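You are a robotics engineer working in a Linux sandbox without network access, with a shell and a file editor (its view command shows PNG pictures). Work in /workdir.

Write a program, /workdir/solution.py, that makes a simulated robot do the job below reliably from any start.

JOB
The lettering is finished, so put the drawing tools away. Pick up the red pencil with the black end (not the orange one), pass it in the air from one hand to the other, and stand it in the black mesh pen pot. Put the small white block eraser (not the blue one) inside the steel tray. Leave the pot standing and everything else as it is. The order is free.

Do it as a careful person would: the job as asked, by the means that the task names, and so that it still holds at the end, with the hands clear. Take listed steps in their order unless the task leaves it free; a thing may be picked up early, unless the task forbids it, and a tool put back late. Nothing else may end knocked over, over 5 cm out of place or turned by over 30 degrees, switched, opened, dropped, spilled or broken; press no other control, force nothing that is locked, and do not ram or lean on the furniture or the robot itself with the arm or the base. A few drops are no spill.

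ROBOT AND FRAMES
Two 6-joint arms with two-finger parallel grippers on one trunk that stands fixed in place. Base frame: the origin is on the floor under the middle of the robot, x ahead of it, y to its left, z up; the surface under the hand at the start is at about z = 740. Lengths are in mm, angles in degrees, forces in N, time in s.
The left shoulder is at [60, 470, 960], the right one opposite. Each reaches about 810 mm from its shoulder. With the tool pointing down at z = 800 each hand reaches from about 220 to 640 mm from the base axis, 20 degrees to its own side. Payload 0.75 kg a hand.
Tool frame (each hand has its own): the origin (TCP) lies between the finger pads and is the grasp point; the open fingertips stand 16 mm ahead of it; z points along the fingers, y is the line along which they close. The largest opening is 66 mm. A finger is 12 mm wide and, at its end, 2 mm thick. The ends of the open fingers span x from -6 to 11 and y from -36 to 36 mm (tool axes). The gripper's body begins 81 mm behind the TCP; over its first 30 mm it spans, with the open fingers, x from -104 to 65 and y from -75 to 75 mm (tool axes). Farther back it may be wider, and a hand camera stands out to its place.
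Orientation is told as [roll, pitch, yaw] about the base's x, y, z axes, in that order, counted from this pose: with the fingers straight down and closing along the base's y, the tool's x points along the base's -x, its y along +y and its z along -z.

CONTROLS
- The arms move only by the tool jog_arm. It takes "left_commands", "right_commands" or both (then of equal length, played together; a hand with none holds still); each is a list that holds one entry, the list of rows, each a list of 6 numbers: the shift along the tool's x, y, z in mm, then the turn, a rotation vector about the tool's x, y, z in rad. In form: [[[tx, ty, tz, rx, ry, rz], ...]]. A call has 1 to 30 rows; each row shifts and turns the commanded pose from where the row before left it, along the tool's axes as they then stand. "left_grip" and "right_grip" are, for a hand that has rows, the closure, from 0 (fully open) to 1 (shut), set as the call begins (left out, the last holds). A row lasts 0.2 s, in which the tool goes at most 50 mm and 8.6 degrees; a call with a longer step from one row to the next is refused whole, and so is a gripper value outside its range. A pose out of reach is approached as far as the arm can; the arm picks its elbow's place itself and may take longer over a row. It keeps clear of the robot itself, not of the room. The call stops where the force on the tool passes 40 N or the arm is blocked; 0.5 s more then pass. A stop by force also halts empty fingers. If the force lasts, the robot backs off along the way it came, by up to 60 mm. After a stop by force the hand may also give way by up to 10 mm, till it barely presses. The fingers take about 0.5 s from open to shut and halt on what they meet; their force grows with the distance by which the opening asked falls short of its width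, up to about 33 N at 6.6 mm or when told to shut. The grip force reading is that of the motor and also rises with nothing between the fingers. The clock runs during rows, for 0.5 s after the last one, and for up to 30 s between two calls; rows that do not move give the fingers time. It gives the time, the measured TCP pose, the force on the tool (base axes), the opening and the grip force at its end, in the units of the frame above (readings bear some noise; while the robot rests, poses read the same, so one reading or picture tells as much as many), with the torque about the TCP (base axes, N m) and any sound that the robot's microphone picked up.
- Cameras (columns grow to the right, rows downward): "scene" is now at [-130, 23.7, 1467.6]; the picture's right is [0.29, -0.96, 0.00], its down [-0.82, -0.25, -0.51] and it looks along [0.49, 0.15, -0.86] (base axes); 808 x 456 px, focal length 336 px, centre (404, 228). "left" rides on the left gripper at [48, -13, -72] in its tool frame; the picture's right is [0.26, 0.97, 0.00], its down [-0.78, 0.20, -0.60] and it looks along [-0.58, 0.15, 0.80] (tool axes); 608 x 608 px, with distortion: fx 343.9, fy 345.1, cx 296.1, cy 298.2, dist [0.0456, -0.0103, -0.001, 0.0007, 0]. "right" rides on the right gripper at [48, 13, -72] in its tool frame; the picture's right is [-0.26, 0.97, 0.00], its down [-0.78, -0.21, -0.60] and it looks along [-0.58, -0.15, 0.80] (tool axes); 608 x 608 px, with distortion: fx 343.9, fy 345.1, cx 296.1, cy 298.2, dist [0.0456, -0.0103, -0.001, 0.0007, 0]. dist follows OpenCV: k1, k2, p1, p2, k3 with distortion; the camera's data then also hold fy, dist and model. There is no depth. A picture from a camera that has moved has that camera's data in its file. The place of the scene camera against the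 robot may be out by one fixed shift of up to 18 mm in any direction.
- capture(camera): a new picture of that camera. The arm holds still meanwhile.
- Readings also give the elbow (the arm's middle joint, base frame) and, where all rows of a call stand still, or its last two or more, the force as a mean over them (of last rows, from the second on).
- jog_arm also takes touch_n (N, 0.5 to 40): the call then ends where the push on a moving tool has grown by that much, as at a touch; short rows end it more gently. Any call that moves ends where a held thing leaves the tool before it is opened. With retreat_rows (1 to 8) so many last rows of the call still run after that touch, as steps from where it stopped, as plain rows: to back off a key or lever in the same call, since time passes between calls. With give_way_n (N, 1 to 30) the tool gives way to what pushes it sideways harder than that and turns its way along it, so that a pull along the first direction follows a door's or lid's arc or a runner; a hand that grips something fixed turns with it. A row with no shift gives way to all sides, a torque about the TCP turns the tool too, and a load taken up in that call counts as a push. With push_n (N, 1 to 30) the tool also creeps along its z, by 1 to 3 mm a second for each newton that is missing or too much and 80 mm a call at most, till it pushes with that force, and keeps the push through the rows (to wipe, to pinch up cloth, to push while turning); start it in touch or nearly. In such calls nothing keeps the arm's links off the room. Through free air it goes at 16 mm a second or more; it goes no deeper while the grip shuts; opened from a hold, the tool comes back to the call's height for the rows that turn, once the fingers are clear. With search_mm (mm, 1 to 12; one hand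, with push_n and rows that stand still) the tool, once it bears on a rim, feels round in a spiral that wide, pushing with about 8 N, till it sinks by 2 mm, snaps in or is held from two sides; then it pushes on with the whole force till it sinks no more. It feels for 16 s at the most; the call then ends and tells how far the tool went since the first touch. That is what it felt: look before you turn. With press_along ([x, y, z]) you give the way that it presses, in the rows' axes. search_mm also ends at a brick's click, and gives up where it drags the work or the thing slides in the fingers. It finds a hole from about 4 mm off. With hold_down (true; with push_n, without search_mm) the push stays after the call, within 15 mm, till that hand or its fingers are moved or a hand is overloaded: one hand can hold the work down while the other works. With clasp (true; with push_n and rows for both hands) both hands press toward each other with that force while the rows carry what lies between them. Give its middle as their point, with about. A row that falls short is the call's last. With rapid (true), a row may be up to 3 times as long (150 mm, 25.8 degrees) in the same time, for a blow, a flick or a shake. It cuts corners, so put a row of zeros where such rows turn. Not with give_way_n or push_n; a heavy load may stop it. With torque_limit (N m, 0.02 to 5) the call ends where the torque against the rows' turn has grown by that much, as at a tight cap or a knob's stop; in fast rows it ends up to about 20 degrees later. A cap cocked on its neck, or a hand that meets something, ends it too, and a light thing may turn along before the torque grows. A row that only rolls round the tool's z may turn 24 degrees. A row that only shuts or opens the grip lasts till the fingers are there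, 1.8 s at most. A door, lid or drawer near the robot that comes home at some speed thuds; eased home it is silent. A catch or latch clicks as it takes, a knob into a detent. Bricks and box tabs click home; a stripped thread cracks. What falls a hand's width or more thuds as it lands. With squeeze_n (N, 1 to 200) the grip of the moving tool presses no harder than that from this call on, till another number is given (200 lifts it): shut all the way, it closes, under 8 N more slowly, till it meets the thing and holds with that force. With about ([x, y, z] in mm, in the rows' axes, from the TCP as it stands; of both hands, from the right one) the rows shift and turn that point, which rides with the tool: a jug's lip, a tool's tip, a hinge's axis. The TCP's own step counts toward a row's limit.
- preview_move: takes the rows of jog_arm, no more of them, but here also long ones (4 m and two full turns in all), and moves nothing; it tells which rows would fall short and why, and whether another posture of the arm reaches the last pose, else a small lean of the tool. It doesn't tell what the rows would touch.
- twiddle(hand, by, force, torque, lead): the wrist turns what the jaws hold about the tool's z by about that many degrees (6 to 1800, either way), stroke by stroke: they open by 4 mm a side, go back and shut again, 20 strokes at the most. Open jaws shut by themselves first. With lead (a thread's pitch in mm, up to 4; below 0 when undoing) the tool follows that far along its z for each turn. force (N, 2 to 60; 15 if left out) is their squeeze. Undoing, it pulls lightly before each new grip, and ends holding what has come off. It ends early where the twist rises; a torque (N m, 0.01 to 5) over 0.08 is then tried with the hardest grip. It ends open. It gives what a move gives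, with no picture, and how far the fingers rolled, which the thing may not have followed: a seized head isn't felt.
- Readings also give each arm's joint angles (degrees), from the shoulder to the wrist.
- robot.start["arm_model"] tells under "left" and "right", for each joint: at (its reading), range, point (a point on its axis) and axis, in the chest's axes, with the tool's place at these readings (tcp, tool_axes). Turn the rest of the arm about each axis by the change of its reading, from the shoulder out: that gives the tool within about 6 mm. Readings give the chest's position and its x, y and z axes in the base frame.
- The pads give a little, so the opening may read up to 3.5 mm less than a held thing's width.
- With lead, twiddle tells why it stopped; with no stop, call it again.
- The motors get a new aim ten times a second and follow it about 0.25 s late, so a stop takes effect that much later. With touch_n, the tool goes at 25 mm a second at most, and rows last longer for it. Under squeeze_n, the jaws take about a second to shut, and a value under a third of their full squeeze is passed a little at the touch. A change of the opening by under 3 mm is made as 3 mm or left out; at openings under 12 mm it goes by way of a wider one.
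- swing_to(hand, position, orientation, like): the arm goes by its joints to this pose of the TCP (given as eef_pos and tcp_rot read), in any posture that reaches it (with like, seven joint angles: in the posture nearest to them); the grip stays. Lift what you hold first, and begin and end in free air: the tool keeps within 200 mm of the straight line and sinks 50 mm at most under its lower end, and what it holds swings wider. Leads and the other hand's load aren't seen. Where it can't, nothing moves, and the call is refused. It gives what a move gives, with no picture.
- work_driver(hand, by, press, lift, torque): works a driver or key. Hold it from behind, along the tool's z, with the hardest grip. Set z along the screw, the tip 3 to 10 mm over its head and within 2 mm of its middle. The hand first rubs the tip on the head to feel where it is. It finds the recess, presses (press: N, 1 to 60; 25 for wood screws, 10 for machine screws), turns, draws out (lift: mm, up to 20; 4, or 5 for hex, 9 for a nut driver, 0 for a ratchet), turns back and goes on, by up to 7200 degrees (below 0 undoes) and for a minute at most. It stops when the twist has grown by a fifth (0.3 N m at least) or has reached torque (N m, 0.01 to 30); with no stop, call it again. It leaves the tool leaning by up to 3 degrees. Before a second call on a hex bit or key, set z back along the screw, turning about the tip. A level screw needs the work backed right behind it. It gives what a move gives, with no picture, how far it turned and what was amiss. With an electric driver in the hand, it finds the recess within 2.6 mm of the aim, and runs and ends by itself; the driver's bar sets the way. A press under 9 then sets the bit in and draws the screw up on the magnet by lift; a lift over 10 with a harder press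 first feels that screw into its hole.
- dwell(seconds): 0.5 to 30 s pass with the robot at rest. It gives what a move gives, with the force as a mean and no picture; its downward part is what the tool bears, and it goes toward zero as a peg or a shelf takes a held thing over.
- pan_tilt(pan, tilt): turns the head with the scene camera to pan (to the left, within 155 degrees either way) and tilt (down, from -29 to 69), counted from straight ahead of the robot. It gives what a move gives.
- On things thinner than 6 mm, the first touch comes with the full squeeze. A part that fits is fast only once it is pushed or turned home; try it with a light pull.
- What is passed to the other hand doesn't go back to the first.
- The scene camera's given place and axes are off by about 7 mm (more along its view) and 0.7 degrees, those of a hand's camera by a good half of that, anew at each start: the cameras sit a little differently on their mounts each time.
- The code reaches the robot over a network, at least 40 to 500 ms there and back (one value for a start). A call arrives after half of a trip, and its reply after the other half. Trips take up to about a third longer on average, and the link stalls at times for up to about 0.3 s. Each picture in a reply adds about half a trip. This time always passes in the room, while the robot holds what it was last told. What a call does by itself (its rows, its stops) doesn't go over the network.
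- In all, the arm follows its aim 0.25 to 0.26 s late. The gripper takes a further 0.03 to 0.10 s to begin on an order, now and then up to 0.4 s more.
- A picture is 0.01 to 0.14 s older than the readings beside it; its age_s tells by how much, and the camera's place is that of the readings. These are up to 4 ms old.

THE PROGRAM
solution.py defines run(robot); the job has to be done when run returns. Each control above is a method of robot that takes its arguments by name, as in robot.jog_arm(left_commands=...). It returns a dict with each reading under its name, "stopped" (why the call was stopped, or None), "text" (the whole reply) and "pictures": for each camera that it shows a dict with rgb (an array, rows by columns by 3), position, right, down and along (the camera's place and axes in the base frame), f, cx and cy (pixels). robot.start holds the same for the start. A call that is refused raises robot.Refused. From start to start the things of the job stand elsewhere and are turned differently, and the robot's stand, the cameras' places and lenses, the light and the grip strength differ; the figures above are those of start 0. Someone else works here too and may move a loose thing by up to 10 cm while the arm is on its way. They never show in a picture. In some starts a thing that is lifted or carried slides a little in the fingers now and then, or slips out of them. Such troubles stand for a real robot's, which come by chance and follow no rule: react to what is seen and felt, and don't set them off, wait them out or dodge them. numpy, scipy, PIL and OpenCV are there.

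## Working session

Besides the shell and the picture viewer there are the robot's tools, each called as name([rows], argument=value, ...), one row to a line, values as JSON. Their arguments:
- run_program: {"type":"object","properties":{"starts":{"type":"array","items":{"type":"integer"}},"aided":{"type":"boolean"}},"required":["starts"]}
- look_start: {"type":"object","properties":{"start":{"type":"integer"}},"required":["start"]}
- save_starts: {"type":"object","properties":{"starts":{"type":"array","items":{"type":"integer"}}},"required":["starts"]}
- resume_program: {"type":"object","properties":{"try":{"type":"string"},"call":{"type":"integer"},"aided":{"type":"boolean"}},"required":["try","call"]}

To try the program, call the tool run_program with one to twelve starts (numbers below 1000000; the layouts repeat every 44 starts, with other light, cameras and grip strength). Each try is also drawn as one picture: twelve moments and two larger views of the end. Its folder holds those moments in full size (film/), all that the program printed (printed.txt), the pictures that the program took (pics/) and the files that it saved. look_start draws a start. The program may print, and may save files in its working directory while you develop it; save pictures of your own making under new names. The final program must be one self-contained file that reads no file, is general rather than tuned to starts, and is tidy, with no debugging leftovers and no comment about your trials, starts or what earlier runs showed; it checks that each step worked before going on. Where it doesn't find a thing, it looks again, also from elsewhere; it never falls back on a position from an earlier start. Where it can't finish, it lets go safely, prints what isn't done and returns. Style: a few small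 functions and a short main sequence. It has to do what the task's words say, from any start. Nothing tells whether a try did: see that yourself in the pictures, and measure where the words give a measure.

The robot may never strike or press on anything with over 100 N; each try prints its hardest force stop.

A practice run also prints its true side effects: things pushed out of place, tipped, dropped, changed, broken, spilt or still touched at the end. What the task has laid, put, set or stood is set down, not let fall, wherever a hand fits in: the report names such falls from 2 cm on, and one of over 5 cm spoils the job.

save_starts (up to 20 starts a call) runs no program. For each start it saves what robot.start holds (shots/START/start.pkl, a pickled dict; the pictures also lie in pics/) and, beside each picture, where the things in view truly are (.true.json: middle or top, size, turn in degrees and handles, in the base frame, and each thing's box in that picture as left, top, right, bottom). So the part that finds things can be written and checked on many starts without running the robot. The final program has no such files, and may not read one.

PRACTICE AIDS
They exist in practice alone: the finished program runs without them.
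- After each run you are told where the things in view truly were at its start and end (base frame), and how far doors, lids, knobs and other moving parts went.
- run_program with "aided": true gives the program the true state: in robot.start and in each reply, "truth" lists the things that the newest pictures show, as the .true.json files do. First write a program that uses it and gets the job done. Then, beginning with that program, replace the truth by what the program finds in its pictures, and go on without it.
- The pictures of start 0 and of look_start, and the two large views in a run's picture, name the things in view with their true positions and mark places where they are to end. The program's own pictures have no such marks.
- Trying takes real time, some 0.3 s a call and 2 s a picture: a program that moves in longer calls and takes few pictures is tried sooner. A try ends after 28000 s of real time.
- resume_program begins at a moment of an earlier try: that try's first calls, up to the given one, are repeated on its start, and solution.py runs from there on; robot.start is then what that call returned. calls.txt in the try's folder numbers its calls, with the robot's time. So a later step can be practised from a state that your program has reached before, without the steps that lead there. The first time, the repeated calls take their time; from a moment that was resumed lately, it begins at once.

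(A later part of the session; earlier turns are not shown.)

```bash
cd /workdir && wc -l src/*.py && cat src/a_geometry.py src/b_pictures.py
```

```text
  119 src/a_geometry.py
  114 src/b_pictures.py
  109 src/c_things.py
  167 src/d_robot.py
  130 src/e_plan.py
  296 src/f_steps.py
  935 total
"""Put the white eraser in the steel tray, and the red pencil, by way of both hands, in the pen pot.

The head camera gives a rough map of the desk. Every fine step is steered by what a camera sees of a
thing next to the fingers, since the arms' own readings are some millimetres and degrees out.
Lengths are in mm and angles in degrees, in the base frame unless said otherwise.
"""
from collections import namedtuple
from itertools import product

import cv2
import numpy as np
from scipy import ndimage
from scipy.spatial.transform import Rotation

DESK, CHEST_EDGE = 740.0, 225.0
POT_RADIUS, POT_HEIGHT = 40.0, 98.0
PENCIL_LENGTH, PENCIL_RED, PENCIL_WIDTH = 172.0, 130.0, 7.6
ERASER_SIZE = np.array([32.0, 20.0, 11.0])
TRAY_SIZE = (275.0, 150.0)
CARRY_HEIGHT, TRAVEL_HEIGHT = 945.0, 980.0
SPARE_GAP = 26.0                            # the fingers come down this much wider than the thing

SIDE = {"left": 1, "right": -1}
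UPPER_ARM, FOREARM, WRIST_TO_TCP, ELBOW_CRANK = 305.9, 300.0, 199.7, 11.3
FINGERTIP, FULL_GAP = 16.0, 66.0
FINGERTIP_OUTLINE = np.array([[13, 9.5, -4], [8.7, 0.5, 16], [-1.5, 0.3, 16], [-6.8, 1.3, -4]])
X, Y, UP = np.eye(3)
FINGERS_DOWN = np.diag([-1.0, 1.0, -1.0])

Pose = namedtuple("Pose", "p R")            # place, and the tool's axes as columns
Thing = namedtuple("Thing", "p along")      # middle, and the direction of its long side
Load = namedtuple("Load", "kind pitch lead")    # tool pitch at which it lies level; its middle's way to the camera's side


class Setback(Exception):
    """A step did not work; the job goes on from a new look at the desk."""


# ---------------------------------------------------------------- geometry

def unit(v):
    return v / np.linalg.norm(v, axis=-1, keepdims=True)


def dot(a, b):
    return (a * b).sum(-1)


def apart(a, b):
    """Distance as seen from above."""
    return np.linalg.norm((a - b)[..., :2], axis=-1)


def at_height(p, z):
    return np.array([p[0], p[1], z])


def heading(degrees):
    a = np.radians(degrees)
    return np.stack([np.cos(a), np.sin(a), 0 * a], -1)


def bearing(v):
    return np.degrees(np.arctan2(v[..., 1], v[..., 0]))


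def tool_axes(yaw, pitch=0.0, roll=0.0):
    """Fingers down with the camera's side toward `yaw`; then pitched, camera side down, and rolled."""
    angles = np.stack(np.broadcast_arrays(180.0 - yaw, -pitch, roll), -1)
    return FINGERS_DOWN @ Rotation.from_euler("ZYX", angles, degrees=True).as_matrix()


def load_axis(load):
    """The direction of a held thing's long side in the tool frame."""
    c, s, _ = heading(load.pitch)
    return np.array([c, 0, -s])


def shoulder(hand):
    return np.array([60.0, 470.0 * SIDE[hand], 960.0])


def joint_angles(hand, pose):
    """The seven joint readings (elbow up) for one or many poses, and how far the wrist is stretched."""
    z = pose.R[..., 2]
    wrist = pose.p - WRIST_TO_TCP * z - shoulder(hand)
    stretch = np.linalg.norm(wrist, axis=-1)
    slope = np.arccos(wrist[..., 2] / stretch)
    upper = slope - np.arccos(np.minimum((stretch**2 + UPPER_ARM**2 - FOREARM**2) / (2 * UPPER_ARM * stretch), 1))
    fore = slope + np.arccos(np.minimum((stretch**2 + FOREARM**2 - UPPER_ARM**2) / (2 * FOREARM * stretch), 1))
    waist = bearing(wrist)
    along = heading(waist) * np.sin(fore)[..., None] + UP * np.cos(fore)[..., None]
    hinge = heading(waist + 90)
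    under = np.cross(hinge, along)
    twist = np.arctan(-dot(z, hinge) / (dot(z, under) + 1e-9))
    hinge = hinge * np.cos(twist)[..., None] + under * np.sin(twist)[..., None]
    bend = np.arctan2(dot(z, np.cross(hinge, along)), dot(z, along))
    roll = np.arctan2(dot(pose.R[..., 0], hinge), dot(pose.R[..., 0], np.cross(hinge, z)))
    s = SIDE[hand]
    upper, fore, twist, bend, roll = np.degrees([upper, fore, twist, bend, roll])
    angles = [-s * waist, upper - ELBOW_CRANK, 0 * waist, fore - upper + ELBOW_CRANK, s * twist, bend, -s * roll]
    return np.stack(angles, -1), stretch


def finger_points(gap, side):
    """Points on one wedge-shaped finger, in the tool frame."""
    return np.array([[2 + a * (6 + w), side * (gap / 2 + b * (2 + w)), z]
                     for z, w in ((FINGERTIP, 0), (0, 6), (-18, 12), (-36, 19), (-56, 26), (-75, 26))
                     for a in (-1, 0, 1) for b in (0, 1)])


def gripper_points(hand, gap):
    """Points on the fingers, rail, camera, camera bracket and wrist, in the tool frame."""
    y = -13 * SIDE[hand]
    boxes = [((-27, 27, 3), (-75, 75, 9), (-112, -78, 2)), ((33, 65, 3), (y - 15, y + 15, 3), (-90, -57, 2)),
             ((-104, -30, 5), (-23, 23, 3), (-135, -81, 3)), ((-32, 32, 3), (-32, 32, 3), (-230, -125, 4))]
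    body = [list(product(*(np.linspace(*span) for span in box))) for box in boxes]
    return np.vstack([finger_points(gap, 1), finger_points(gap, -1), *body])


# ---------------------------------------------------------------- pictures

class Picture:
    """A camera's picture with its pose; `hidden` marks the pixels that the hand's own fingers cover."""

    def __init__(self, data, position=None):
        self.rgb = np.asarray(data["rgb"], np.float32)
        self.position = np.array(data["position"] if position is None else position, float)
        self.axes = np.column_stack([data["right"], data["down"], data["along"]])
        self.focal = np.array([data["f"], data.get("fy", data["f"])])
        self.centre = np.array([data["cx"], data["cy"]])
        self.distortion = data.get("dist", np.zeros(5))
        self.hidden = np.zeros(self.rgb.shape[:2], np.uint8)

    def pixels(self, points):
        q = (points - self.position) @ self.axes
        n = np.clip(q[..., :2] / np.maximum(q[..., 2:], 1e-3), -2, 2)
        k1, k2, p1, p2, k3 = self.distortion
        x, y, r2 = n[..., 0], n[..., 1], dot(n, n)
        skew = np.stack([2 * p1 * x * y + p2 * (r2 + 2 * x * x), 2 * p2 * x * y + p1 * (r2 + 2 * y * y)], -1)
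        return (n * (1 + r2 * (k1 + r2 * (k2 + r2 * k3)))[..., None] + skew) * self.focal + self.centre

    def sample(self, points, image=None, outside=cv2.BORDER_REPLICATE):
        """What the picture (or an image of its size) shows at a 2-D array of points."""
        image = self.rgb if image is None else image
        return cv2.remap(image, self.pixels(points).astype(np.float32), None, cv2.INTER_LINEAR, borderMode=outside)

    def shows(self, points):
        return self.sample(points, 1 - self.hidden, cv2.BORDER_CONSTANT) > 0

    def hide(self, points, margin):
        outline = cv2.convexHull(self.pixels(points).round().astype(np.int32))
        cv2.fillConvexPoly(self.hidden, outline, 1)
        cv2.polylines(self.hidden, [outline], True, 1, 2 * margin)

    def onto(self, points, z):
        """Where the lines of sight through these points meet the height z."""
        rays = points - self.position
        return self.position + rays * (z - self.position[2]) / rays[..., 2:]


class View:
    """A picture redrawn true to scale on a plane: rows run along u, columns along v."""

    def __init__(self, picture, middle, half, step, u=X, v=Y):
        a, b = (np.arange(-h, h + step / 2, step) for h in half)
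        self.picture, self.middle, self.half, self.step, self.u, self.v = picture, middle, half, step, u, v
        self.points = middle + a[:, None, None] * u + b[None, :, None] * v
        self.rgb = picture.sample(self.points)
        self.seen = self.wanted = picture.shows(self.points)

    def disc(self, radius):
        r = radius / self.step
        a = np.arange(-int(r), int(r) + 1)
        return (np.hypot(a[:, None], a) <= r).astype(np.uint8)

    def ring(self, radius):
        r = radius / self.step
        a = np.arange(-int(r) - 1, int(r) + 2)
        return np.maximum(1 - abs(np.hypot(a[:, None], a) - r), 0)

    def bar(self, length, width, angle, reach=60):
        r = int(reach / self.step)
        a, b = np.mgrid[-r:r + 1, -r:r + 1] * self.step
        c, s, _ = heading(angle)
        return np.clip((width / 2 - abs(b * c - a * s)) / self.step + 0.5, 0, 1) * (abs(a * c + b * s) <= length / 2)

    def direction(self, angle):
        c, s, _ = heading(angle)
        return c * self.u + s * self.v

    def peak(self, score):
        return self.points[np.unravel_index(np.argmax(score), score.shape)]


def mean_over(image, kernel):
    return cv2.filter2D(image, -1, (kernel / kernel.sum()).astype(np.float32), borderType=cv2.BORDER_REPLICATE)


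def redness(view):
    """Up to 1 for red; nothing for the desk's brown, for orange, white, grey and blue."""
    r, g, b = np.moveaxis(view.rgb, -1, 0)
    brown = (r - g > 25) & (g - b > 0.5 * (r - g))
    hue = np.percentile((r - g)[brown] / (g - b)[brown], 60) if brown.mean() > 0.1 else 1.2
    return np.clip((r - g - max(hue, 1) * abs(g - b)) / 70, 0, 1) * view.seen


def greyness(view):
    """About 1 for colourless things and 0 for the brown wood of the desk."""
    r, _, b = np.log(np.moveaxis(view.rgb, -1, 0) + 10)
    return np.clip(1 - (r - b) / max(np.percentile(r - b, 70), 0.45), 0, 1) * view.seen


def whiteness(view, small=False):
    """About 1 for white things and 0 for wood and all that is darker; with `small`, 0 for wide bright areas too."""
    blue = view.rgb[..., 2] * view.seen
    ground, white = np.percentile(blue[view.seen], [40, 99]) if view.seen.any() else (0, 255)
    if small:
        ground = np.maximum(cv2.medianBlur(blue.astype(np.uint8), int(75 / view.step) | 1), np.float32(ground))
    return np.clip(3 * (blue - ground) / np.maximum(white - ground, 70) - 0.7, 0, 1).astype(np.float32)


def camera_offset(data, tool, gap):
    """Where a hand's camera truly sits in the tool frame: the place that lays the fingertips on their edges."""
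    picture = Picture(data)
    smooth = cv2.GaussianBlur(np.log(picture.rgb + 20), None, 1.5)
    slopes = np.dstack([cv2.Sobel(smooth, -1, 1, 0), cv2.Sobel(smooth, -1, 0, 1)])
    sharpness = np.tanh(np.linalg.norm(slopes, axis=-1) / 1.5)
    outline = FINGERTIP_OUTLINE + Y * gap / 2
    edges = np.vstack([np.linspace(a, b, 12) * [1, s, 1] for a, b in zip(outline, outline[1:]) for s in (1, -1)])
    shifts = np.array(list(product(np.arange(-9, 9.1, 0.6), repeat=3)))
    fit = picture.sample(tool.p + (edges - shifts[:, None]) @ tool.R.T, sharpness).mean(1)
    return (picture.position - tool.p) @ tool.R + shifts[np.argmax(fit - 3e-4 * dot(shifts, shifts))]
```

```bash
cd /workdir && cat src/c_things.py
```

```text
# ---------------------------------------------------------------- finding things

def best_fit(view, score_at, angles):
    """The score, place and angle at which `score_at(angle)`, a map over the view, is highest."""
    maps = ((score_at(angle) * view.wanted, angle) for angle in angles)
    return max(((m.max(), view.peak(m), angle) for m, angle in maps), key=lambda fit: fit[0])


def find_red_line(view, angles, length, strictness=1.0):
    """The ends of the red stretch of a pencil that lies in the view's plane, or None."""
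    red = redness(view)
    score, middle, angle = best_fit(view, lambda a: mean_over(red, view.bar(length, 8, a))
                                    - mean_over(red, view.bar(length, 24, a)), angles)
    if score < 0.07 * strictness:
        return None
    along, normal = view.direction(angle), np.cross(view.u, view.v)
    for _ in range(2):
        strip = View(view.picture, middle, (PENCIL_RED, 10), 1, along, np.cross(normal, along))
        red = np.maximum(redness(strip) - 0.4 * score, 0)
        weight = red.sum(1)
        rows = np.flatnonzero(ndimage.median_filter(weight, 5) > 2 * score)
        if len(rows) < length / 3:
            return None
        window = abs(rows[:, None] + PENCIL_RED / 2 - rows) <= PENCIL_RED / 2
        rows = rows[window[window.sum(1).argmax()]]
        across = red[rows] @ np.arange(red.shape[1]) / (weight[rows] + 1e-6)
        slope, shift = np.polyfit(rows, across, 1, w=np.sqrt(weight[rows]))
        ends = np.array([strip.points[0, 0] + k * strip.u + (shift + slope * k) * strip.v for k in rows[[0, -1]]])
        middle, along = ends.mean(0), unit(ends[1] - ends[0])
    return ends


def find_pencil(view, strictness=1.0):
    ends = find_red_line(view, range(0, 180, 6), 90, strictness)
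    return None if ends is None else Thing(ends.mean(0), unit(ends[1] - ends[0]))


def find_pot(view, strictness=1.0):
    """The pot is a dark grey disc on the desk with a thin dark ring straight above it."""
    rim = View(view.picture, at_height(view.middle, DESK + POT_HEIGHT - 2), view.half, view.step)
    light = np.log(rim.rgb[..., 0] + 20)
    thin = np.minimum(cv2.morphologyEx(light, cv2.MORPH_BLACKHAT, rim.disc(6)), 0.4) / 0.4
    base = greyness(view) * (view.rgb[..., 0] < 0.75 * np.median(view.rgb[..., 0]))
    beside = rim.ring(POT_RADIUS + 6), rim.ring(POT_RADIUS - 9)
    ring = mean_over(thin, rim.ring(POT_RADIUS - 1.5)) - np.mean([mean_over(thin, r) for r in beside], 0)
    disc = mean_over(base, view.disc(POT_RADIUS - 4)) - mean_over(base, view.ring(POT_RADIUS + 9))
    score = np.maximum(ring, 0) * np.maximum(disc, 0)
    return at_height(view.peak(score), DESK) if score.max() > 0.1 * strictness else None


def block_outline(view, size, angle, margin):
    """A block as the camera would see it at the middle of the view, grown by a margin."""
    sight = view.middle - view.picture.position
    skew = sight * size[2] / 2 / sight[2]
    corners = [a * (size[0] / 2 + margin) * heading(angle) + b * (size[1] / 2 + margin) * heading(angle + 90) + c * skew
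               for a, b, c in product((1, -1), repeat=3)]
    r = int(45 / view.step)
    outline = cv2.convexHull(np.round((np.array(corners)[:, 1::-1] / view.step + r) * 16).astype(np.int32))
    return cv2.fillConvexPoly(np.zeros((2 * r + 1, 2 * r + 1), np.uint8), outline, 255, cv2.LINE_AA, 4) / 255


def find_eraser(view, strictness=1.0):
    """A white block of the eraser's size, flat or else on its edge, seen to have nothing white around it."""
    white = cv2.morphologyEx(whiteness(view, small=True), cv2.MORPH_CLOSE, view.disc(4))
    maybe_white = np.maximum(white, 0.4 * ~view.seen, dtype=np.float32)

    def score_at(angle):
        inner, edge, outer = (block_outline(view, size, angle, margin) for margin in (-1, 0, 7))
        return mean_over(white, inner) - 2.2 * mean_over(maybe_white, outer - edge)

    for size in (ERASER_SIZE, ERASER_SIZE[[0, 2, 1]]):
        score, middle, angle = best_fit(view, score_at, range(0, 180, 6))
        if score > 0.58 * strictness:
            return Thing(middle, heading(angle))
    return None


def find_tray(view):
    """A dull grey rectangle of the tray's size with wood around it."""
    dull = np.clip(4 * greyness(view) - 0.8, 0, 1) * (1 - whiteness(view))
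    evidence = (2 * dull - 1) * view.seen

    def score_at(angle):
        inner, outer = (view.bar(TRAY_SIZE[0] + m, TRAY_SIZE[1] + m, angle, 200) for m in (0, 50))
        return mean_over(evidence, inner) - mean_over(evidence, outer - inner)

    score, middle, angle = best_fit(view, score_at, range(0, 180, 4))
    return Thing(middle, heading(angle)) if score > 0.6 else None


def inside_tray(tray, points):
    """How far points are from the tray's nearest wall; below 0 outside."""
    offset = points - tray.p
    return np.minimum(TRAY_SIZE[0] / 2 - abs(offset @ tray.along),
                      TRAY_SIZE[1] / 2 - abs(offset @ np.cross(UP, tray.along)))


def red_in_pot(picture, pot, margin):
    """Whether red shows over the pot's floor, where no pencil that lies beside the pot can be."""
    view = View(picture, pot + 4 * UP, (100, 100), 1)
    return (redness(view)[apart(view.points, pot) < POT_RADIUS + margin] > 0.4).sum() > 15


# gaps: the readings of fingers that hold it; sides, askew, roll: how the fingers may stand to it
Kind = namedtuple("Kind", "name find length width gaps sides askew roll")
ERASER = Kind("eraser", find_eraser, *ERASER_SIZE[:2], (6, 34), (0, 90, 180, 270), 27, 12)
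PENCIL = Kind("pencil", find_pencil, PENCIL_LENGTH, PENCIL_WIDTH, (0.7, 9.5), (0, 180), 40, 6)
```

```bash
cd /workdir && cat src/d_robot.py src/e_plan.py
```

```text
# ---------------------------------------------------------------- the robot

class Rig:
    """The robot with its newest readings, its two arms and the head camera, and what it has done so far."""

    def __init__(self, robot):
        self.robot, self.readings = robot, robot.start
        self.left, self.right = Arm(self, "left"), Arm(self, "right")
        self.eraser_laid = self.pencil_passed = self.pencil_stood = False

    def call(self, control, **arguments):
        try:
            self.readings = getattr(self.robot, control)(**arguments)
        except self.robot.Refused as refusal:
            raise Setback(f"{control} was refused: {refusal}") from None

    def capture(self, camera):
        return self.robot.capture(camera=camera)["pictures"][camera]

    def head_picture(self):
        picture = Picture(self.capture("scene"))
        picture.hide(np.array(list(product((0, CHEST_EDGE), (-600, 600), [DESK]))), 1)
        return picture

    def park(self):
        for arm in sorted((self.right, self.left), key=lambda arm: arm.holding):
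            arm.park()


class Arm:
    """One arm. Its soft joints trail their command, so each move is reckoned from the readings."""

    def __init__(self, rig, hand):
        self.rig, self.hand, self.load = rig, hand, None
        self.camera_offsets = [camera_offset(rig.readings["pictures"][hand], self.pose, self.gap)]

    @property
    def pose(self):
        turn = Rotation.from_euler("xyz", self.rig.readings[self.hand + "_tcp_rot"], degrees=True)
        return Pose(np.array(self.rig.readings[self.hand + "_eef_pos"], float), turn.as_matrix() @ FINGERS_DOWN)

    @property
    def level(self):
        return self.pose.R[2, 2] > -0.6

    @property
    def gap(self):
        return self.rig.readings[self.hand + "_finger_gap"]

    @property
    def holding(self):
        return self.load is not None and self.load.kind.gaps[0] < self.gap < self.load.kind.gaps[1]

    def check_load(self):
        if not self.holding:
            raise Setback(f"the {self.load.kind.name} is not in the {self.hand} hand")

    def check_free(self):
        if self.rig.readings["stopped"]:
            raise Setback(f"the {self.hand} arm was {self.rig.readings['stopped']}")

    def play(self, rows, gap=None, **options):
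        if gap is not None:
            options[self.hand + "_grip"] = 1 - min(gap / FULL_GAP, 1)
        self.rig.call("jog_arm", **{self.hand + "_commands": [np.asarray(rows, float).tolist()]}, **options)

    def jog(self, goal, pace=25):
        """One straight move; `pace` is the length of a row."""
        start = self.pose
        shift, turn = (goal.p - start.p) @ start.R, Rotation.from_matrix(start.R.T @ goal.R).as_rotvec()
        count = int(min(max(np.linalg.norm(shift) / pace, np.linalg.norm(turn) / 0.11) + 1, 30))
        so_far = Rotation.from_rotvec(np.arange(count)[:, None] * turn / count)
        self.play(np.c_[so_far.inv().apply(shift), np.tile(turn, (count, 1))] / count)
        self.check_free()

    def move(self, goal, within=8, pace=25):
        for _ in range(4):
            self.jog(goal, pace)
            if np.linalg.norm((goal.p - self.pose.p) * [1, 1, 0.5]) < within:
                return

    def reach(self, goal, within=8, pace=25):
        """A move that has to arrive."""
        self.move(goal, within, pace)
        askew = np.degrees(Rotation.from_matrix(self.pose.R.T @ goal.R).magnitude())
        if np.linalg.norm(goal.p - self.pose.p) > 35 or askew > 15:
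            raise Setback(f"the {self.hand} arm does not get to its goal")

    def swing(self, goal):
        """A move by the joints, or a straight one where that is refused."""
        turn = goal.R @ FINGERS_DOWN
        yaw = bearing(turn[:, 0])
        rest = Rotation.from_euler("z", -yaw, degrees=True).as_matrix() @ turn
        roll, pitch = np.degrees([np.arctan2(-rest[1, 2], rest[1, 1]), np.arctan2(-rest[2, 0], rest[0, 0])])
        try:
            self.rig.call("swing_to", hand=self.hand, position=goal.p.tolist(), orientation=[roll, pitch, float(yaw)],
                          like=joint_angles(self.hand, goal)[0].tolist())
        except Setback:
            self.move(goal, within=20)
        self.check_free()

    def travel(self, goal):
        """Go far through free air. The wrist first unwinds, or swings over on the spot, where it has to."""
        bend, roll = joint_angles(self.hand, goal)[0][5:]
        bend_now, roll_now = self.rig.readings[self.hand + "_joint angles"][5:]
        if abs(roll - roll_now) > 150:
            unwind = Rotation.from_euler("z", SIDE[self.hand] * roll_now, degrees=True).as_matrix()
            self.jog(Pose(self.pose.p, self.pose.R @ unwind))
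        if bend * bend_now < 0:
            yaw = 180.0 - 30 * SIDE[self.hand]
            wrist = shoulder(self.hand) - 350 * heading(yaw) + 180 * UP
            before, after = tool_axes(yaw, np.array([95.0, 0.0] if bend > 0 else [0.0, 95.0]))
            self.move(Pose(wrist + WRIST_TO_TCP * before[:, 2], before), within=30, pace=35)
            self.swing(Pose(wrist + WRIST_TO_TCP * after[:, 2], after))
        if bend > 0:
            self.swing(goal)
        else:
            self.move(goal, pace=35)

    def grip(self, gap):
        self.play(np.zeros((2, 6)), gap)

    def let_go(self, by=SPARE_GAP):
        self.load = None
        self.grip(self.gap + by)

    def touch_down(self):
        """Creep straight down until the tool bears lightly on something and sinks no more."""
        before = np.inf
        for _ in range(10):
            self.play(np.zeros((15, 6)), push_n=3, press_along=(-UP @ self.pose.R).tolist())
            if before - self.pose.p[2] < 2:
                return
            before = self.pose.p[2]

    def rise(self, height):
        if self.pose.p[2] < height - 10:
            self.move(raised(self.hand, self.pose, height), within=20)

    def back_off(self):
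        self.move(Pose(self.pose.p - 90 * self.pose.R[:, 2] + 15 * UP, self.pose.R), within=20)

    def park(self):
        """Go to the side, out of the head camera's way; an empty hand opens."""
        side = SIDE[self.hand]
        home = Pose(np.array([280.0, 420.0 * side, TRAVEL_HEIGHT]), tool_axes(180.0 - 10 * side))
        if self.load is not None and not self.holding:
            self.let_go()
        if self.level and not self.holding:
            self.back_off()
        self.rise(TRAVEL_HEIGHT + 60 * self.holding)
        if not self.holding and self.gap < FULL_GAP - 2:
            self.grip(FULL_GAP)
        if np.linalg.norm(self.pose.p - home.p) > 25:
            self.travel(home)

    def look(self):
        data, tool = self.rig.capture(self.hand), self.pose
        if not self.level and self.gap > FULL_GAP - 2:
            self.camera_offsets.append(camera_offset(data, tool, self.gap))
        picture = Picture(data, tool.p + tool.R @ np.median(self.camera_offsets, 0))
        for side in (1, -1):
            finger = finger_points(self.gap, side)
            picture.hide(tool.p + finger[finger[:, 2] > -40] @ tool.R.T, 2)
        return picture


# ---------------------------------------------------------------- planning

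# leads: where the thing's middle may be, as in Load, the best first; steepest: the tool's largest pitch
Way = namedtuple("Way", "hand leads steepest penalty")
ERASER_TO_LAY, ERASER_TO_BRING = Way("left", (0,), 44, 0), Way("right", (0,), 44, 6)
PENCIL_TO_PASS = Way("right", (-22, -5, -38), 44, 40)
PENCIL_TO_STAND, PENCIL_TO_BRING = Way("left", (50, 42), 4, 0), Way("left", (0, 30, -30), 44, 15)
TAKEN_OVER = Load(PENCIL, -15.0, 50.0)


class Desk:
    """What the head camera shows of the desk. `error` takes its places to where a hand finds them."""

    def __init__(self, picture):
        self.view = View(picture, np.array([490.0, 0.0, DESK + 4]), (320, 560), 2)
        self.view.wanted = self.view.seen & (self.view.points[..., 1] > -400)
        self.pot = find_pot(self.view)
        self.tray = find_tray(View(picture, np.array([490.0, 0.0, DESK + 22]), (320, 560), 4))
        self.error = np.zeros(3)

    def room(self, but=None):
        """A map of the distance to the nearest low thing on the desk or the tray's floor, but for a masked one."""
        view = self.view
        sheets = cv2.morphologyEx(whiteness(view), cv2.MORPH_OPEN, view.disc(35)) > 0.5
        sheets = cv2.dilate(sheets.astype(np.uint8), view.disc(20)) * (greyness(view) > 0)
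        things = ((greyness(view) > 0.35) & (sheets == 0)).astype(np.uint8)
        things = (cv2.morphologyEx(things, cv2.MORPH_OPEN, view.disc(5)) > 0) | (redness(view) > 0.25)
        inside = inside_tray(self.tray, view.points)
        light = cv2.GaussianBlur(np.log(view.rgb.mean(-1) + 10), None, 1)
        things[inside > 0] = True
        things[inside > 20] = abs(light - np.median(light[inside > 20]))[inside > 20] > 0.5
        return ndimage.distance_transform_edt(~things if but is None else ~things | but) * view.step

    def look_up(self, room, points):
        cells = np.moveaxis((points - self.error - self.view.points[0, 0])[..., :2] / self.view.step, -1, 0)
        return ndimage.map_coordinates(room, cells, order=0, mode="nearest")

    def spot_in_tray(self):
        points = self.view.points
        score = self.room() - 0.1 * apart(points, self.tray.p)
        return self.view.peak(np.where(inside_tray(self.tray, points) > 20, score, -np.inf)) + self.error


def beyond(value, limit, scale):
    return (np.maximum(value - limit, 0) / scale) ** 2


def awkwardness(hand, pose):
    """A cost for poses at the end of the arm's reach, with a straight wrist, or near the end of its roll."""
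    angles, stretch = joint_angles(hand, pose)
    bend, roll = abs(angles[..., 5]), abs(angles[..., 6])
    return (beyond(stretch, 545, 14) + beyond(stretch, 570, 2) + beyond(-bend, -25, 8)
            + beyond(roll, 0, 150) + beyond(roll, 140, 8))


def cheapest(poses, costs):
    best = np.argmin(costs)
    return Pose(poses.p[best], poses.R[best])


def raised(hand, pose, height):
    """The pose at another height, drawn toward the shoulder as far as the arm's reach asks."""
    inward = heading(bearing(shoulder(hand) - pose.p + WRIST_TO_TCP * pose.R[:, 2]))
    places = at_height(pose.p, height) + np.arange(0, 200, 2)[:, None] * inward
    limit = max(joint_angles(hand, pose)[1], 560)
    return Pose(places[np.argmax(joint_angles(hand, Pose(places, pose.R))[1] <= limit)], pose.R)


def outlook(hand, place, pot):
    """A high pose from which the hand's camera sees a place on the desk between the fingers, past the pot."""
    aside, distance = np.array(list(product(range(-60, 61, 15), range(80, 340, 20)))).T
    yaw = bearing(shoulder(hand) - place) + aside
    poses = Pose(at_height(place, CARRY_HEIGHT) + distance[:, None] * heading(yaw), tool_axes(yaw))
    sight = place + np.linspace(0, 0.36, 8)[:, None, None] * (distance[:, None] + 48) * heading(yaw)
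    return cheapest(poses, 4 * awkwardness(hand, poses) + (aside / 50) ** 2 + ((distance - 80) / 100) ** 2
                    + beyond(-apart(sight, pot).min(0), -POT_RADIUS - 25, 8))


def best_reach(hand, desk, room, kind, places, yaws, pitches, costs):
    """The least costly way to put the fingertips on the desk at one of the places, each with its angles and cost."""
    k, roll = (a.ravel() for a in np.meshgrid(range(len(places)), np.linspace(-1, 1, 5)))
    R = tool_axes(yaws[k], pitches[k], roll * kind.roll)
    poses = Pose(places[k] - (FINGERTIP - 4) * R[..., 2], R)
    shape = gripper_points(hand, kind.width + SPARE_GAP)
    points = poses.p[:, None] + np.einsum("nij,mj->nmi", R, shape)
    height = points[..., 2] - DESK
    off_pot = np.maximum(apart(points, desk.pot + desk.error) - POT_RADIUS, height - POT_HEIGHT)
    off_things = desk.look_up(room, points) + np.maximum(height - 30, 0)
    cost = (costs[k] + (pitches[k] / 25) ** 2 + (1.5 * roll) ** 2 + awkwardness(hand, poses)
            + beyond(-height[:, shape[:, 2] < -50].min(1), -25, 7) + beyond(-points[..., 0].min(1), -CHEST_EDGE, 10)
            + beyond(-off_pot.min(1), -32, 10) + beyond(-off_things.min(1), -14, 7))
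    return cost.min(), cheapest(poses, cost)


def plan_grasp(desk, kind, thing, way):
    """The cost and the pose of the best grasp on a thing that lies on the desk."""
    offset = desk.view.points + desk.error - thing.p
    along = np.clip(offset @ thing.along, -kind.length / 2, kind.length / 2)
    room = desk.room(but=apart(offset, along[..., None] * thing.along) < kind.width / 2 + 12)
    side, askew, lead, pitch = np.array(list(product(
        kind.sides, np.linspace(-kind.askew, kind.askew, 9), way.leads, range(-32, way.steepest + 1, 4)))).T
    yaws = bearing(thing.along) + side
    places = at_height(thing.p, DESK + 4) - lead[:, None] * heading(yaws)
    ride_up = abs(np.sin(np.radians(askew)) * np.sin(np.radians(pitch)))    # slanted edges climb a thing lying askew
    costs = (way.penalty + (1.9 * askew / kind.askew) ** 2 + beyond(ride_up, 0.11, 0.025) + (side % 180 > 0)
             + ((lead - way.leads[0]) / 25) ** 2)
    return best_reach(way.hand, desk, room, kind, places, yaws + askew, pitch, costs)


def plan_lay_down(hand, desk, load):
    """A pose that puts a held thing on a free part of the desk, within easy reach of the left hand."""
    x, y, turn, tilt = np.array(list(product(range(380, 570, 30), range(-30, 160, 30), range(-90, 91, 30), (-1, 0, 1)))).T
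    places = np.c_[x, y, 0 * x + DESK + 4]
    yaws = bearing(shoulder(hand) - places) + turn
    reach = load.lead + np.linspace(-0.5, 0.5, 9)[:, None, None] * load.kind.length
    points, room = places + reach * heading(yaws), desk.room()
    costs = (beyond(-desk.look_up(room, points).min(0), -50, 10) + beyond(apart(points[4], shoulder("left")), 570, 25)
             + beyond(-apart(points, desk.pot + desk.error).min(0), -140, 25) + tilt ** 2)
    return best_reach(hand, desk, room, load.kind, places, yaws, load.pitch + tilt * 600 / load.kind.length, costs)[1]


def over_pot(place, load):
    """The pose in which the left hand holds the pencil upright, its foot a little higher than the pot."""
    turn = np.arange(0, 41, 5)
    R = tool_axes(90.0 + turn, np.clip(90 + load.pitch, 55, 100))
    foot = (load.lead + PENCIL_LENGTH / 2) * load_axis(load)
    poses = Pose(at_height(place, DESK + POT_HEIGHT + 45) - R @ foot, R)
    return cheapest(poses, awkwardness("left", poses) + (turn / 60) ** 2)
```

```bash
cd /workdir && cat src/f_steps.py; cat dev/build.sh; cat dev/ed.py
```

```text
# ---------------------------------------------------------------- looking, picking up and setting down

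def survey(rig):
    """Clear the view and map the desk; what a hand still holds is laid down first."""
    rig.park()
    for pan, tilt in ((0, 48), (-25, 54), (25, 54), (0, 62)):
        rig.call("pan_tilt", pan=pan, tilt=tilt)
        desk = Desk(rig.head_picture())
        if desk.pot is not None and desk.tray is not None:
            break
    else:
        raise Setback("the pot or the tray is not to be seen")
    for arm in (rig.left, rig.right):
        if arm.holding:
            lay_down(arm, desk)
            return survey(rig)
    return desk


def look_over(arm, desk, place):
    arm.travel(outlook(arm.hand, place, desk.pot))
    return View(arm.look(), at_height(place, DESK + 5), (135, 135), 1.5)


def sightings(rig, desk, kind):
    """What the head camera finds of a thing, then what the hands' cameras find all over the desk."""
    yield kind.find(desk.view, strictness=0.8)
    for y, x in product((100.0, -100.0, 300.0, -300.0), (350.0, 560.0)):
        arm = rig.left if y > 0 else rig.right
        thing = kind.find(look_over(arm, desk, np.array([x, y, DESK])))
        arm.park()
        yield thing


def match_cameras(rig, desk, kind, thing):
    """Bring the map up to date with the pot's place, and with how far a hand's view of a thing is from the head's."""
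    picture = rig.head_picture()
    same = kind.find(View(picture, thing.p, (70, 70), 2))
    pot = find_pot(View(picture, desk.pot + 4 * UP, (140, 140), 2))
    desk.error = desk.error if same is None else at_height(thing.p - same.p, 0)
    desk.pot = desk.pot if pot is None else pot


def fetch(rig, desk, kind, ways):
    """Find a thing and pick it up in the least awkward of the ways, which is returned."""
    for rough in filter(None, sightings(rig, desk, kind)):
        way = min(ways, key=lambda way: plan_grasp(desk, kind, rough, way)[0])
        arm = getattr(rig, way.hand)
        thing = kind.find(look_over(arm, desk, rough.p))
        if thing is not None:
            match_cameras(rig, desk, kind, thing)
            pick_up(arm, kind, thing, plan_grasp(desk, kind, thing, way)[1])
            return way
        arm.park()
    raise Setback(f"the {kind.name} is not to be found")


def steer(arm, kind, thing, grasp):
    """How far the hand's camera now shows the thing from where it was thought to be."""
    seen = kind.find(View(arm.look(), thing.p, (80, 80), 1), strictness=0.6)
    if seen is None:
        raise Setback(f"the {kind.name} is no longer under the hand")
    change = seen.p - thing.p
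    if kind is PENCIL:                      # seen only in part: its line counts, not its middle
        change = seen.p - grasp.p - (FINGERTIP - 4) * grasp.R[:, 2]
        change -= (change @ seen.along) * seen.along
    if np.hypot(*change[:2]) > 30 or kind is PENCIL and abs(seen.along @ thing.along) < 0.9:
        raise Setback(f"the {kind.name} has been moved")
    return at_height(change, 0)


def pick_up(arm, kind, thing, grasp):
    """Come down on a thing, steering by the hand's camera, shut the fingers at the desk's height, and lift it."""
    span = kind.width + 12 * abs(grasp.R[:, 1] @ thing.along)
    lead = (thing.p - grasp.p - (FINGERTIP - 4) * grasp.R[:, 2]) @ heading(bearing(grasp.R[:, 0]))
    arm.travel(raised(arm.hand, grasp, CARRY_HEIGHT))
    arm.grip(span + SPARE_GAP)
    for height in (28 / max(-grasp.R[2, 0], 0.43), 28):
        arm.reach(raised(arm.hand, grasp, grasp.p[2] + height))
        change = steer(arm, kind, thing, grasp)
        grasp, thing = grasp._replace(p=grasp.p + change), thing._replace(p=thing.p + change)
    arm.reach(grasp._replace(p=grasp.p + 24 * UP), within=3)
    for gap in (span + 4, 0):
        arm.touch_down()
        arm.grip(gap)
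    arm.load = Load(kind, np.degrees(np.arcsin(-grasp.R[2, 0])), lead)
    arm.check_load()
    arm.rise(CARRY_HEIGHT)
    arm.check_load()


def set_down(arm, pose):
    """Lower what the hand holds from the carrying height till it lies, and let go."""
    arm.check_load()
    arm.reach(pose._replace(p=pose.p + 30 * UP))
    arm.touch_down()
    arm.check_load()
    if arm.pose.p[2] > pose.p[2] + 24:
        raise Setback(f"something is in the way under the {arm.load.kind.name}")
    arm.let_go(by=12)


def lay_down(arm, desk):
    pose = plan_lay_down(arm.hand, desk, arm.load)
    arm.travel(raised(arm.hand, pose, CARRY_HEIGHT))
    set_down(arm, pose)


# ---------------------------------------------------------------- the eraser

def lay_in_tray(rig, desk):
    arm = rig.left
    for _ in range(3):
        spot = desk.spot_in_tray()
        pose = Pose(spot + FINGERTIP * UP, tool_axes(bearing(shoulder("left") - spot)))
        arm.travel(raised("left", pose, CARRY_HEIGHT))
        now = Desk(rig.head_picture())
        if now.tray is None or apart(now.tray.p, desk.tray.p) < 20:
            break
        desk.view, desk.tray = now.view, now.tray
    set_down(arm, pose)
    rig.eraser_laid = True


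def eraser_in_tray(desk):
    view = View(desk.view.picture, at_height(desk.tray.p, DESK + 9), (150, 150), 2)
    view.wanted = inside_tray(desk.tray, view.points) > 10
    return find_eraser(view, strictness=0.8) is not None


def put_eraser_away(rig, desk):
    """One round of this job; true once the eraser has been laid in the tray and is seen there."""
    if rig.eraser_laid and eraser_in_tray(desk):
        return True
    rig.eraser_laid = False
    if fetch(rig, desk, ERASER, [ERASER_TO_LAY, ERASER_TO_BRING]) is ERASER_TO_LAY:
        lay_in_tray(rig, desk)
    else:
        lay_down(rig.right, desk)
    return False


# ---------------------------------------------------------------- the pencil

def red_stretch(picture, near, axis, normal):
    """The two ends, the second toward `axis`, of the red on a pencil in the air, taken to lie in a given plane."""
    view = View(picture, near, (90, 100), 1, axis, unit(np.cross(normal, axis)))
    ends = find_red_line(view, range(-40, 41, 5), 45)
    if ends is None:
        raise Setback("the pencil is not to be seen in the hand")
    return ends[np.argsort(ends @ axis)]


def sight_top(arm, top, axis):
    """The place of the hand's camera and its line of sight to the upper end of the red."""
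    picture = arm.look()
    end = red_stretch(picture, top - 30 * axis, axis, top - picture.position)[1]
    return picture.position, unit(end - picture.position)


def locate_top(arm, top, axis, R, distance):
    """Cross two lines of sight. The hand goes the same way before both, so that its joints' play drops out."""
    sights = []
    for side in (-35, -22, 22):
        arm.jog(Pose(top - distance * R[:, 2] + side * R[:, 1] - 20 * axis, R))
        if abs(side) < 30:
            sights.append(sight_top(arm, top, axis))
    across = [np.eye(3) - np.outer(ray, ray) for _, ray in sights]
    found = np.linalg.lstsq(sum(across), sum(a @ start for a, (start, _) in zip(across, sights)), rcond=None)[0]
    if np.linalg.norm(found - top) > distance:
        raise Setback("the pencil's end is not where it should be")
    return found


def take_top(arm, top, axis, R):
    """Shut the fingers under the red's upper end. They are wedges, so their gap tells how deep the pencil is in."""
    arm.travel(Pose(top - 130 * R[:, 2], R))
    for distance in (110, 55):
        top = locate_top(arm, top, axis, R, distance)
    arm.reach(Pose(top - 15 * axis - 35 * R[:, 2], R), within=4)
    start, ray = sight_top(arm, top, axis)
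    place = start + ray * ((top - start) @ ray) - 15 * axis + 2 * R[:, 2]
    for slack in (1.7, 2.1, 2.5, 2.6):
        arm.reach(Pose(place, R), within=3, pace=10)
        arm.grip(0)
        if abs(arm.gap - 3.9) < slack:
            return
        place = place + R[:, 2] * (14 if arm.gap < 0.3 else 3 * (arm.gap - 4))
        arm.grip(30)
    raise Setback("the left hand gets no hold on the pencil")


def hand_over(rig, desk):
    """The right hand holds the pencil upright, away from the pot, and the left takes it by its upper end."""
    left, right, load = rig.left, rig.right, rig.right.load
    pitch = 90 + (load.pitch + TAKEN_OVER.pitch) / 2
    place = max((np.array([460.0, y, 965.0]) for y in (-40, 20, 80)),
                key=lambda p: min(apart(p, desk.pot), 110) - abs(p[1]) / 50)
    right.rise(TRAVEL_HEIGHT)
    right.travel(Pose(np.array([460.0, -110.0, TRAVEL_HEIGHT]), tool_axes(-90.0, 30.0)))
    right.reach(Pose(place, tool_axes(-90.0, pitch)))
    right.check_load()
    axis = -right.pose.R @ load_axis(load)
    top = right.pose.p + (FINGERTIP - 4) * right.pose.R[:, 2] + (PENCIL_RED / 2 - load.lead) * axis
    take_top(left, top, axis, tool_axes(90.0, pitch))
    left.load, rig.pencil_passed = TAKEN_OVER, right.holding
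    right.let_go()
    right.back_off()
    right.move(Pose(np.array([420.0, -210.0, 950.0]), tool_axes(-90.0, 30.0)), within=30)
    right.park()
    left.check_load()


def aim_at_pot(rig, desk):
    """Bring the pencil upright over the pot, by what the head camera shows of both."""
    arm = rig.left
    for _ in range(6):
        arm.reach(over_pot(desk.pot + desk.error, arm.load), within=4)
        picture, tool, load = rig.head_picture(), arm.pose, arm.load
        pot = find_pot(View(picture, desk.pot + 4 * UP, (140, 140), 2))
        desk.pot = desk.pot if pot is None else pot
        down = tool.R @ load_axis(load)
        upper, lower = red_stretch(picture, tool.p + (load.lead + 10) * down, down, tool.R[:, 1])
        down = unit(lower - upper)
        arm.load = load._replace(pitch=np.degrees(np.arctan2(-down @ tool.R[:, 2], down @ tool.R[:, 0])))
        reckoned = tool.p + (load.lead + PENCIL_LENGTH / 2) * down
        seen = picture.onto(lower + (PENCIL_LENGTH - PENCIL_RED) / 2 * down, reckoned[2])
        desk.error = reckoned - seen
        if pot is not None and apart(seen, pot) < 8 and abs(arm.load.pitch - load.pitch) < 8:
            return
    raise Setback("the pencil does not come to rest over the pot")


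def stand_in_pot(rig, desk):
    """Lower the pencil till its foot is on the pot's floor, and only then let go."""
    arm = rig.left
    for _ in range(3):
        aim_at_pot(rig, desk)
        hover = arm.pose.p[2]
        arm.touch_down()
        arm.check_load()
        pot = find_pot(View(rig.head_picture(), desk.pot + 4 * UP, (140, 140), 2))
        if hover - arm.pose.p[2] > POT_HEIGHT - 10 and (pot is None or apart(pot, desk.pot) < 15):
            rig.pencil_stood = True
            return arm.let_go()
        arm.rise(hover)
    raise Setback("the pencil does not go into the pot")


def pencil_in_pot(rig, desk):
    margin = 4 if rig.pencil_stood else -4
    if red_in_pot(desk.view.picture, desk.pot, margin):
        return True
    arm = rig.left if desk.pot[1] > 0 else rig.right
    view = look_over(arm, desk, desk.pot)
    arm.park()
    pot = find_pot(view, strictness=0.5)
    return pot is not None and red_in_pot(view.picture, pot, margin)


def put_pencil_away(rig, desk):
    """One round of this job; true once the pencil is seen in the pot. Once passed, it stays with the left hand."""
    if rig.pencil_passed and pencil_in_pot(rig, desk):
        return True
    way = fetch(rig, desk, PENCIL, [PENCIL_TO_PASS] + rig.pencil_passed * [PENCIL_TO_STAND, PENCIL_TO_BRING])
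    if way is PENCIL_TO_BRING:
        lay_down(rig.left, desk)
        return False
    if way is PENCIL_TO_PASS:
        hand_over(rig, desk)
    else:
        rig.left.park()
        rig.left.travel(Pose(np.array([430.0, 150.0, 1050.0]), tool_axes(90.0, 85.0)))
    stand_in_pot(rig, desk)
    return False


# ---------------------------------------------------------------- the job

def attempt(step):
    try:
        return step()
    except Setback as setback:
        print("Setback:", setback)
        return False


def run(robot):
    rig = Rig(robot)
    for job, undone in ((put_eraser_away, "the eraser is not seen in the tray"),
                        (put_pencil_away, "the pencil is not seen in the pot")):
        if not any(attempt(lambda: job(rig, survey(rig))) for _ in range(10)):
            print("Not done:", undone)
            attempt(lambda: survey(rig))
#!/bin/bash
cd /workdir; if [ "$1" = final ]; then cat src/*.py > solution.py; else cat src/*.py dev/hook.py $1 > solution.py; fi
python3 -c "import ast;ast.parse(open('solution.py').read())"
def sub(f, a, b, n=1):
    s=open(f).read()
    assert s.count(a)>=1, (f,a)
    if n: assert s.count(a)==n, (f,a,s.count(a))
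    open(f,'w').write(s.replace(a,b))
A,B,C,D,E,F=['/workdir/src/'+x for x in('a_geometry.py','b_pictures.py','c_things.py','d_robot.py','e_plan.py','f_steps.py')]
```

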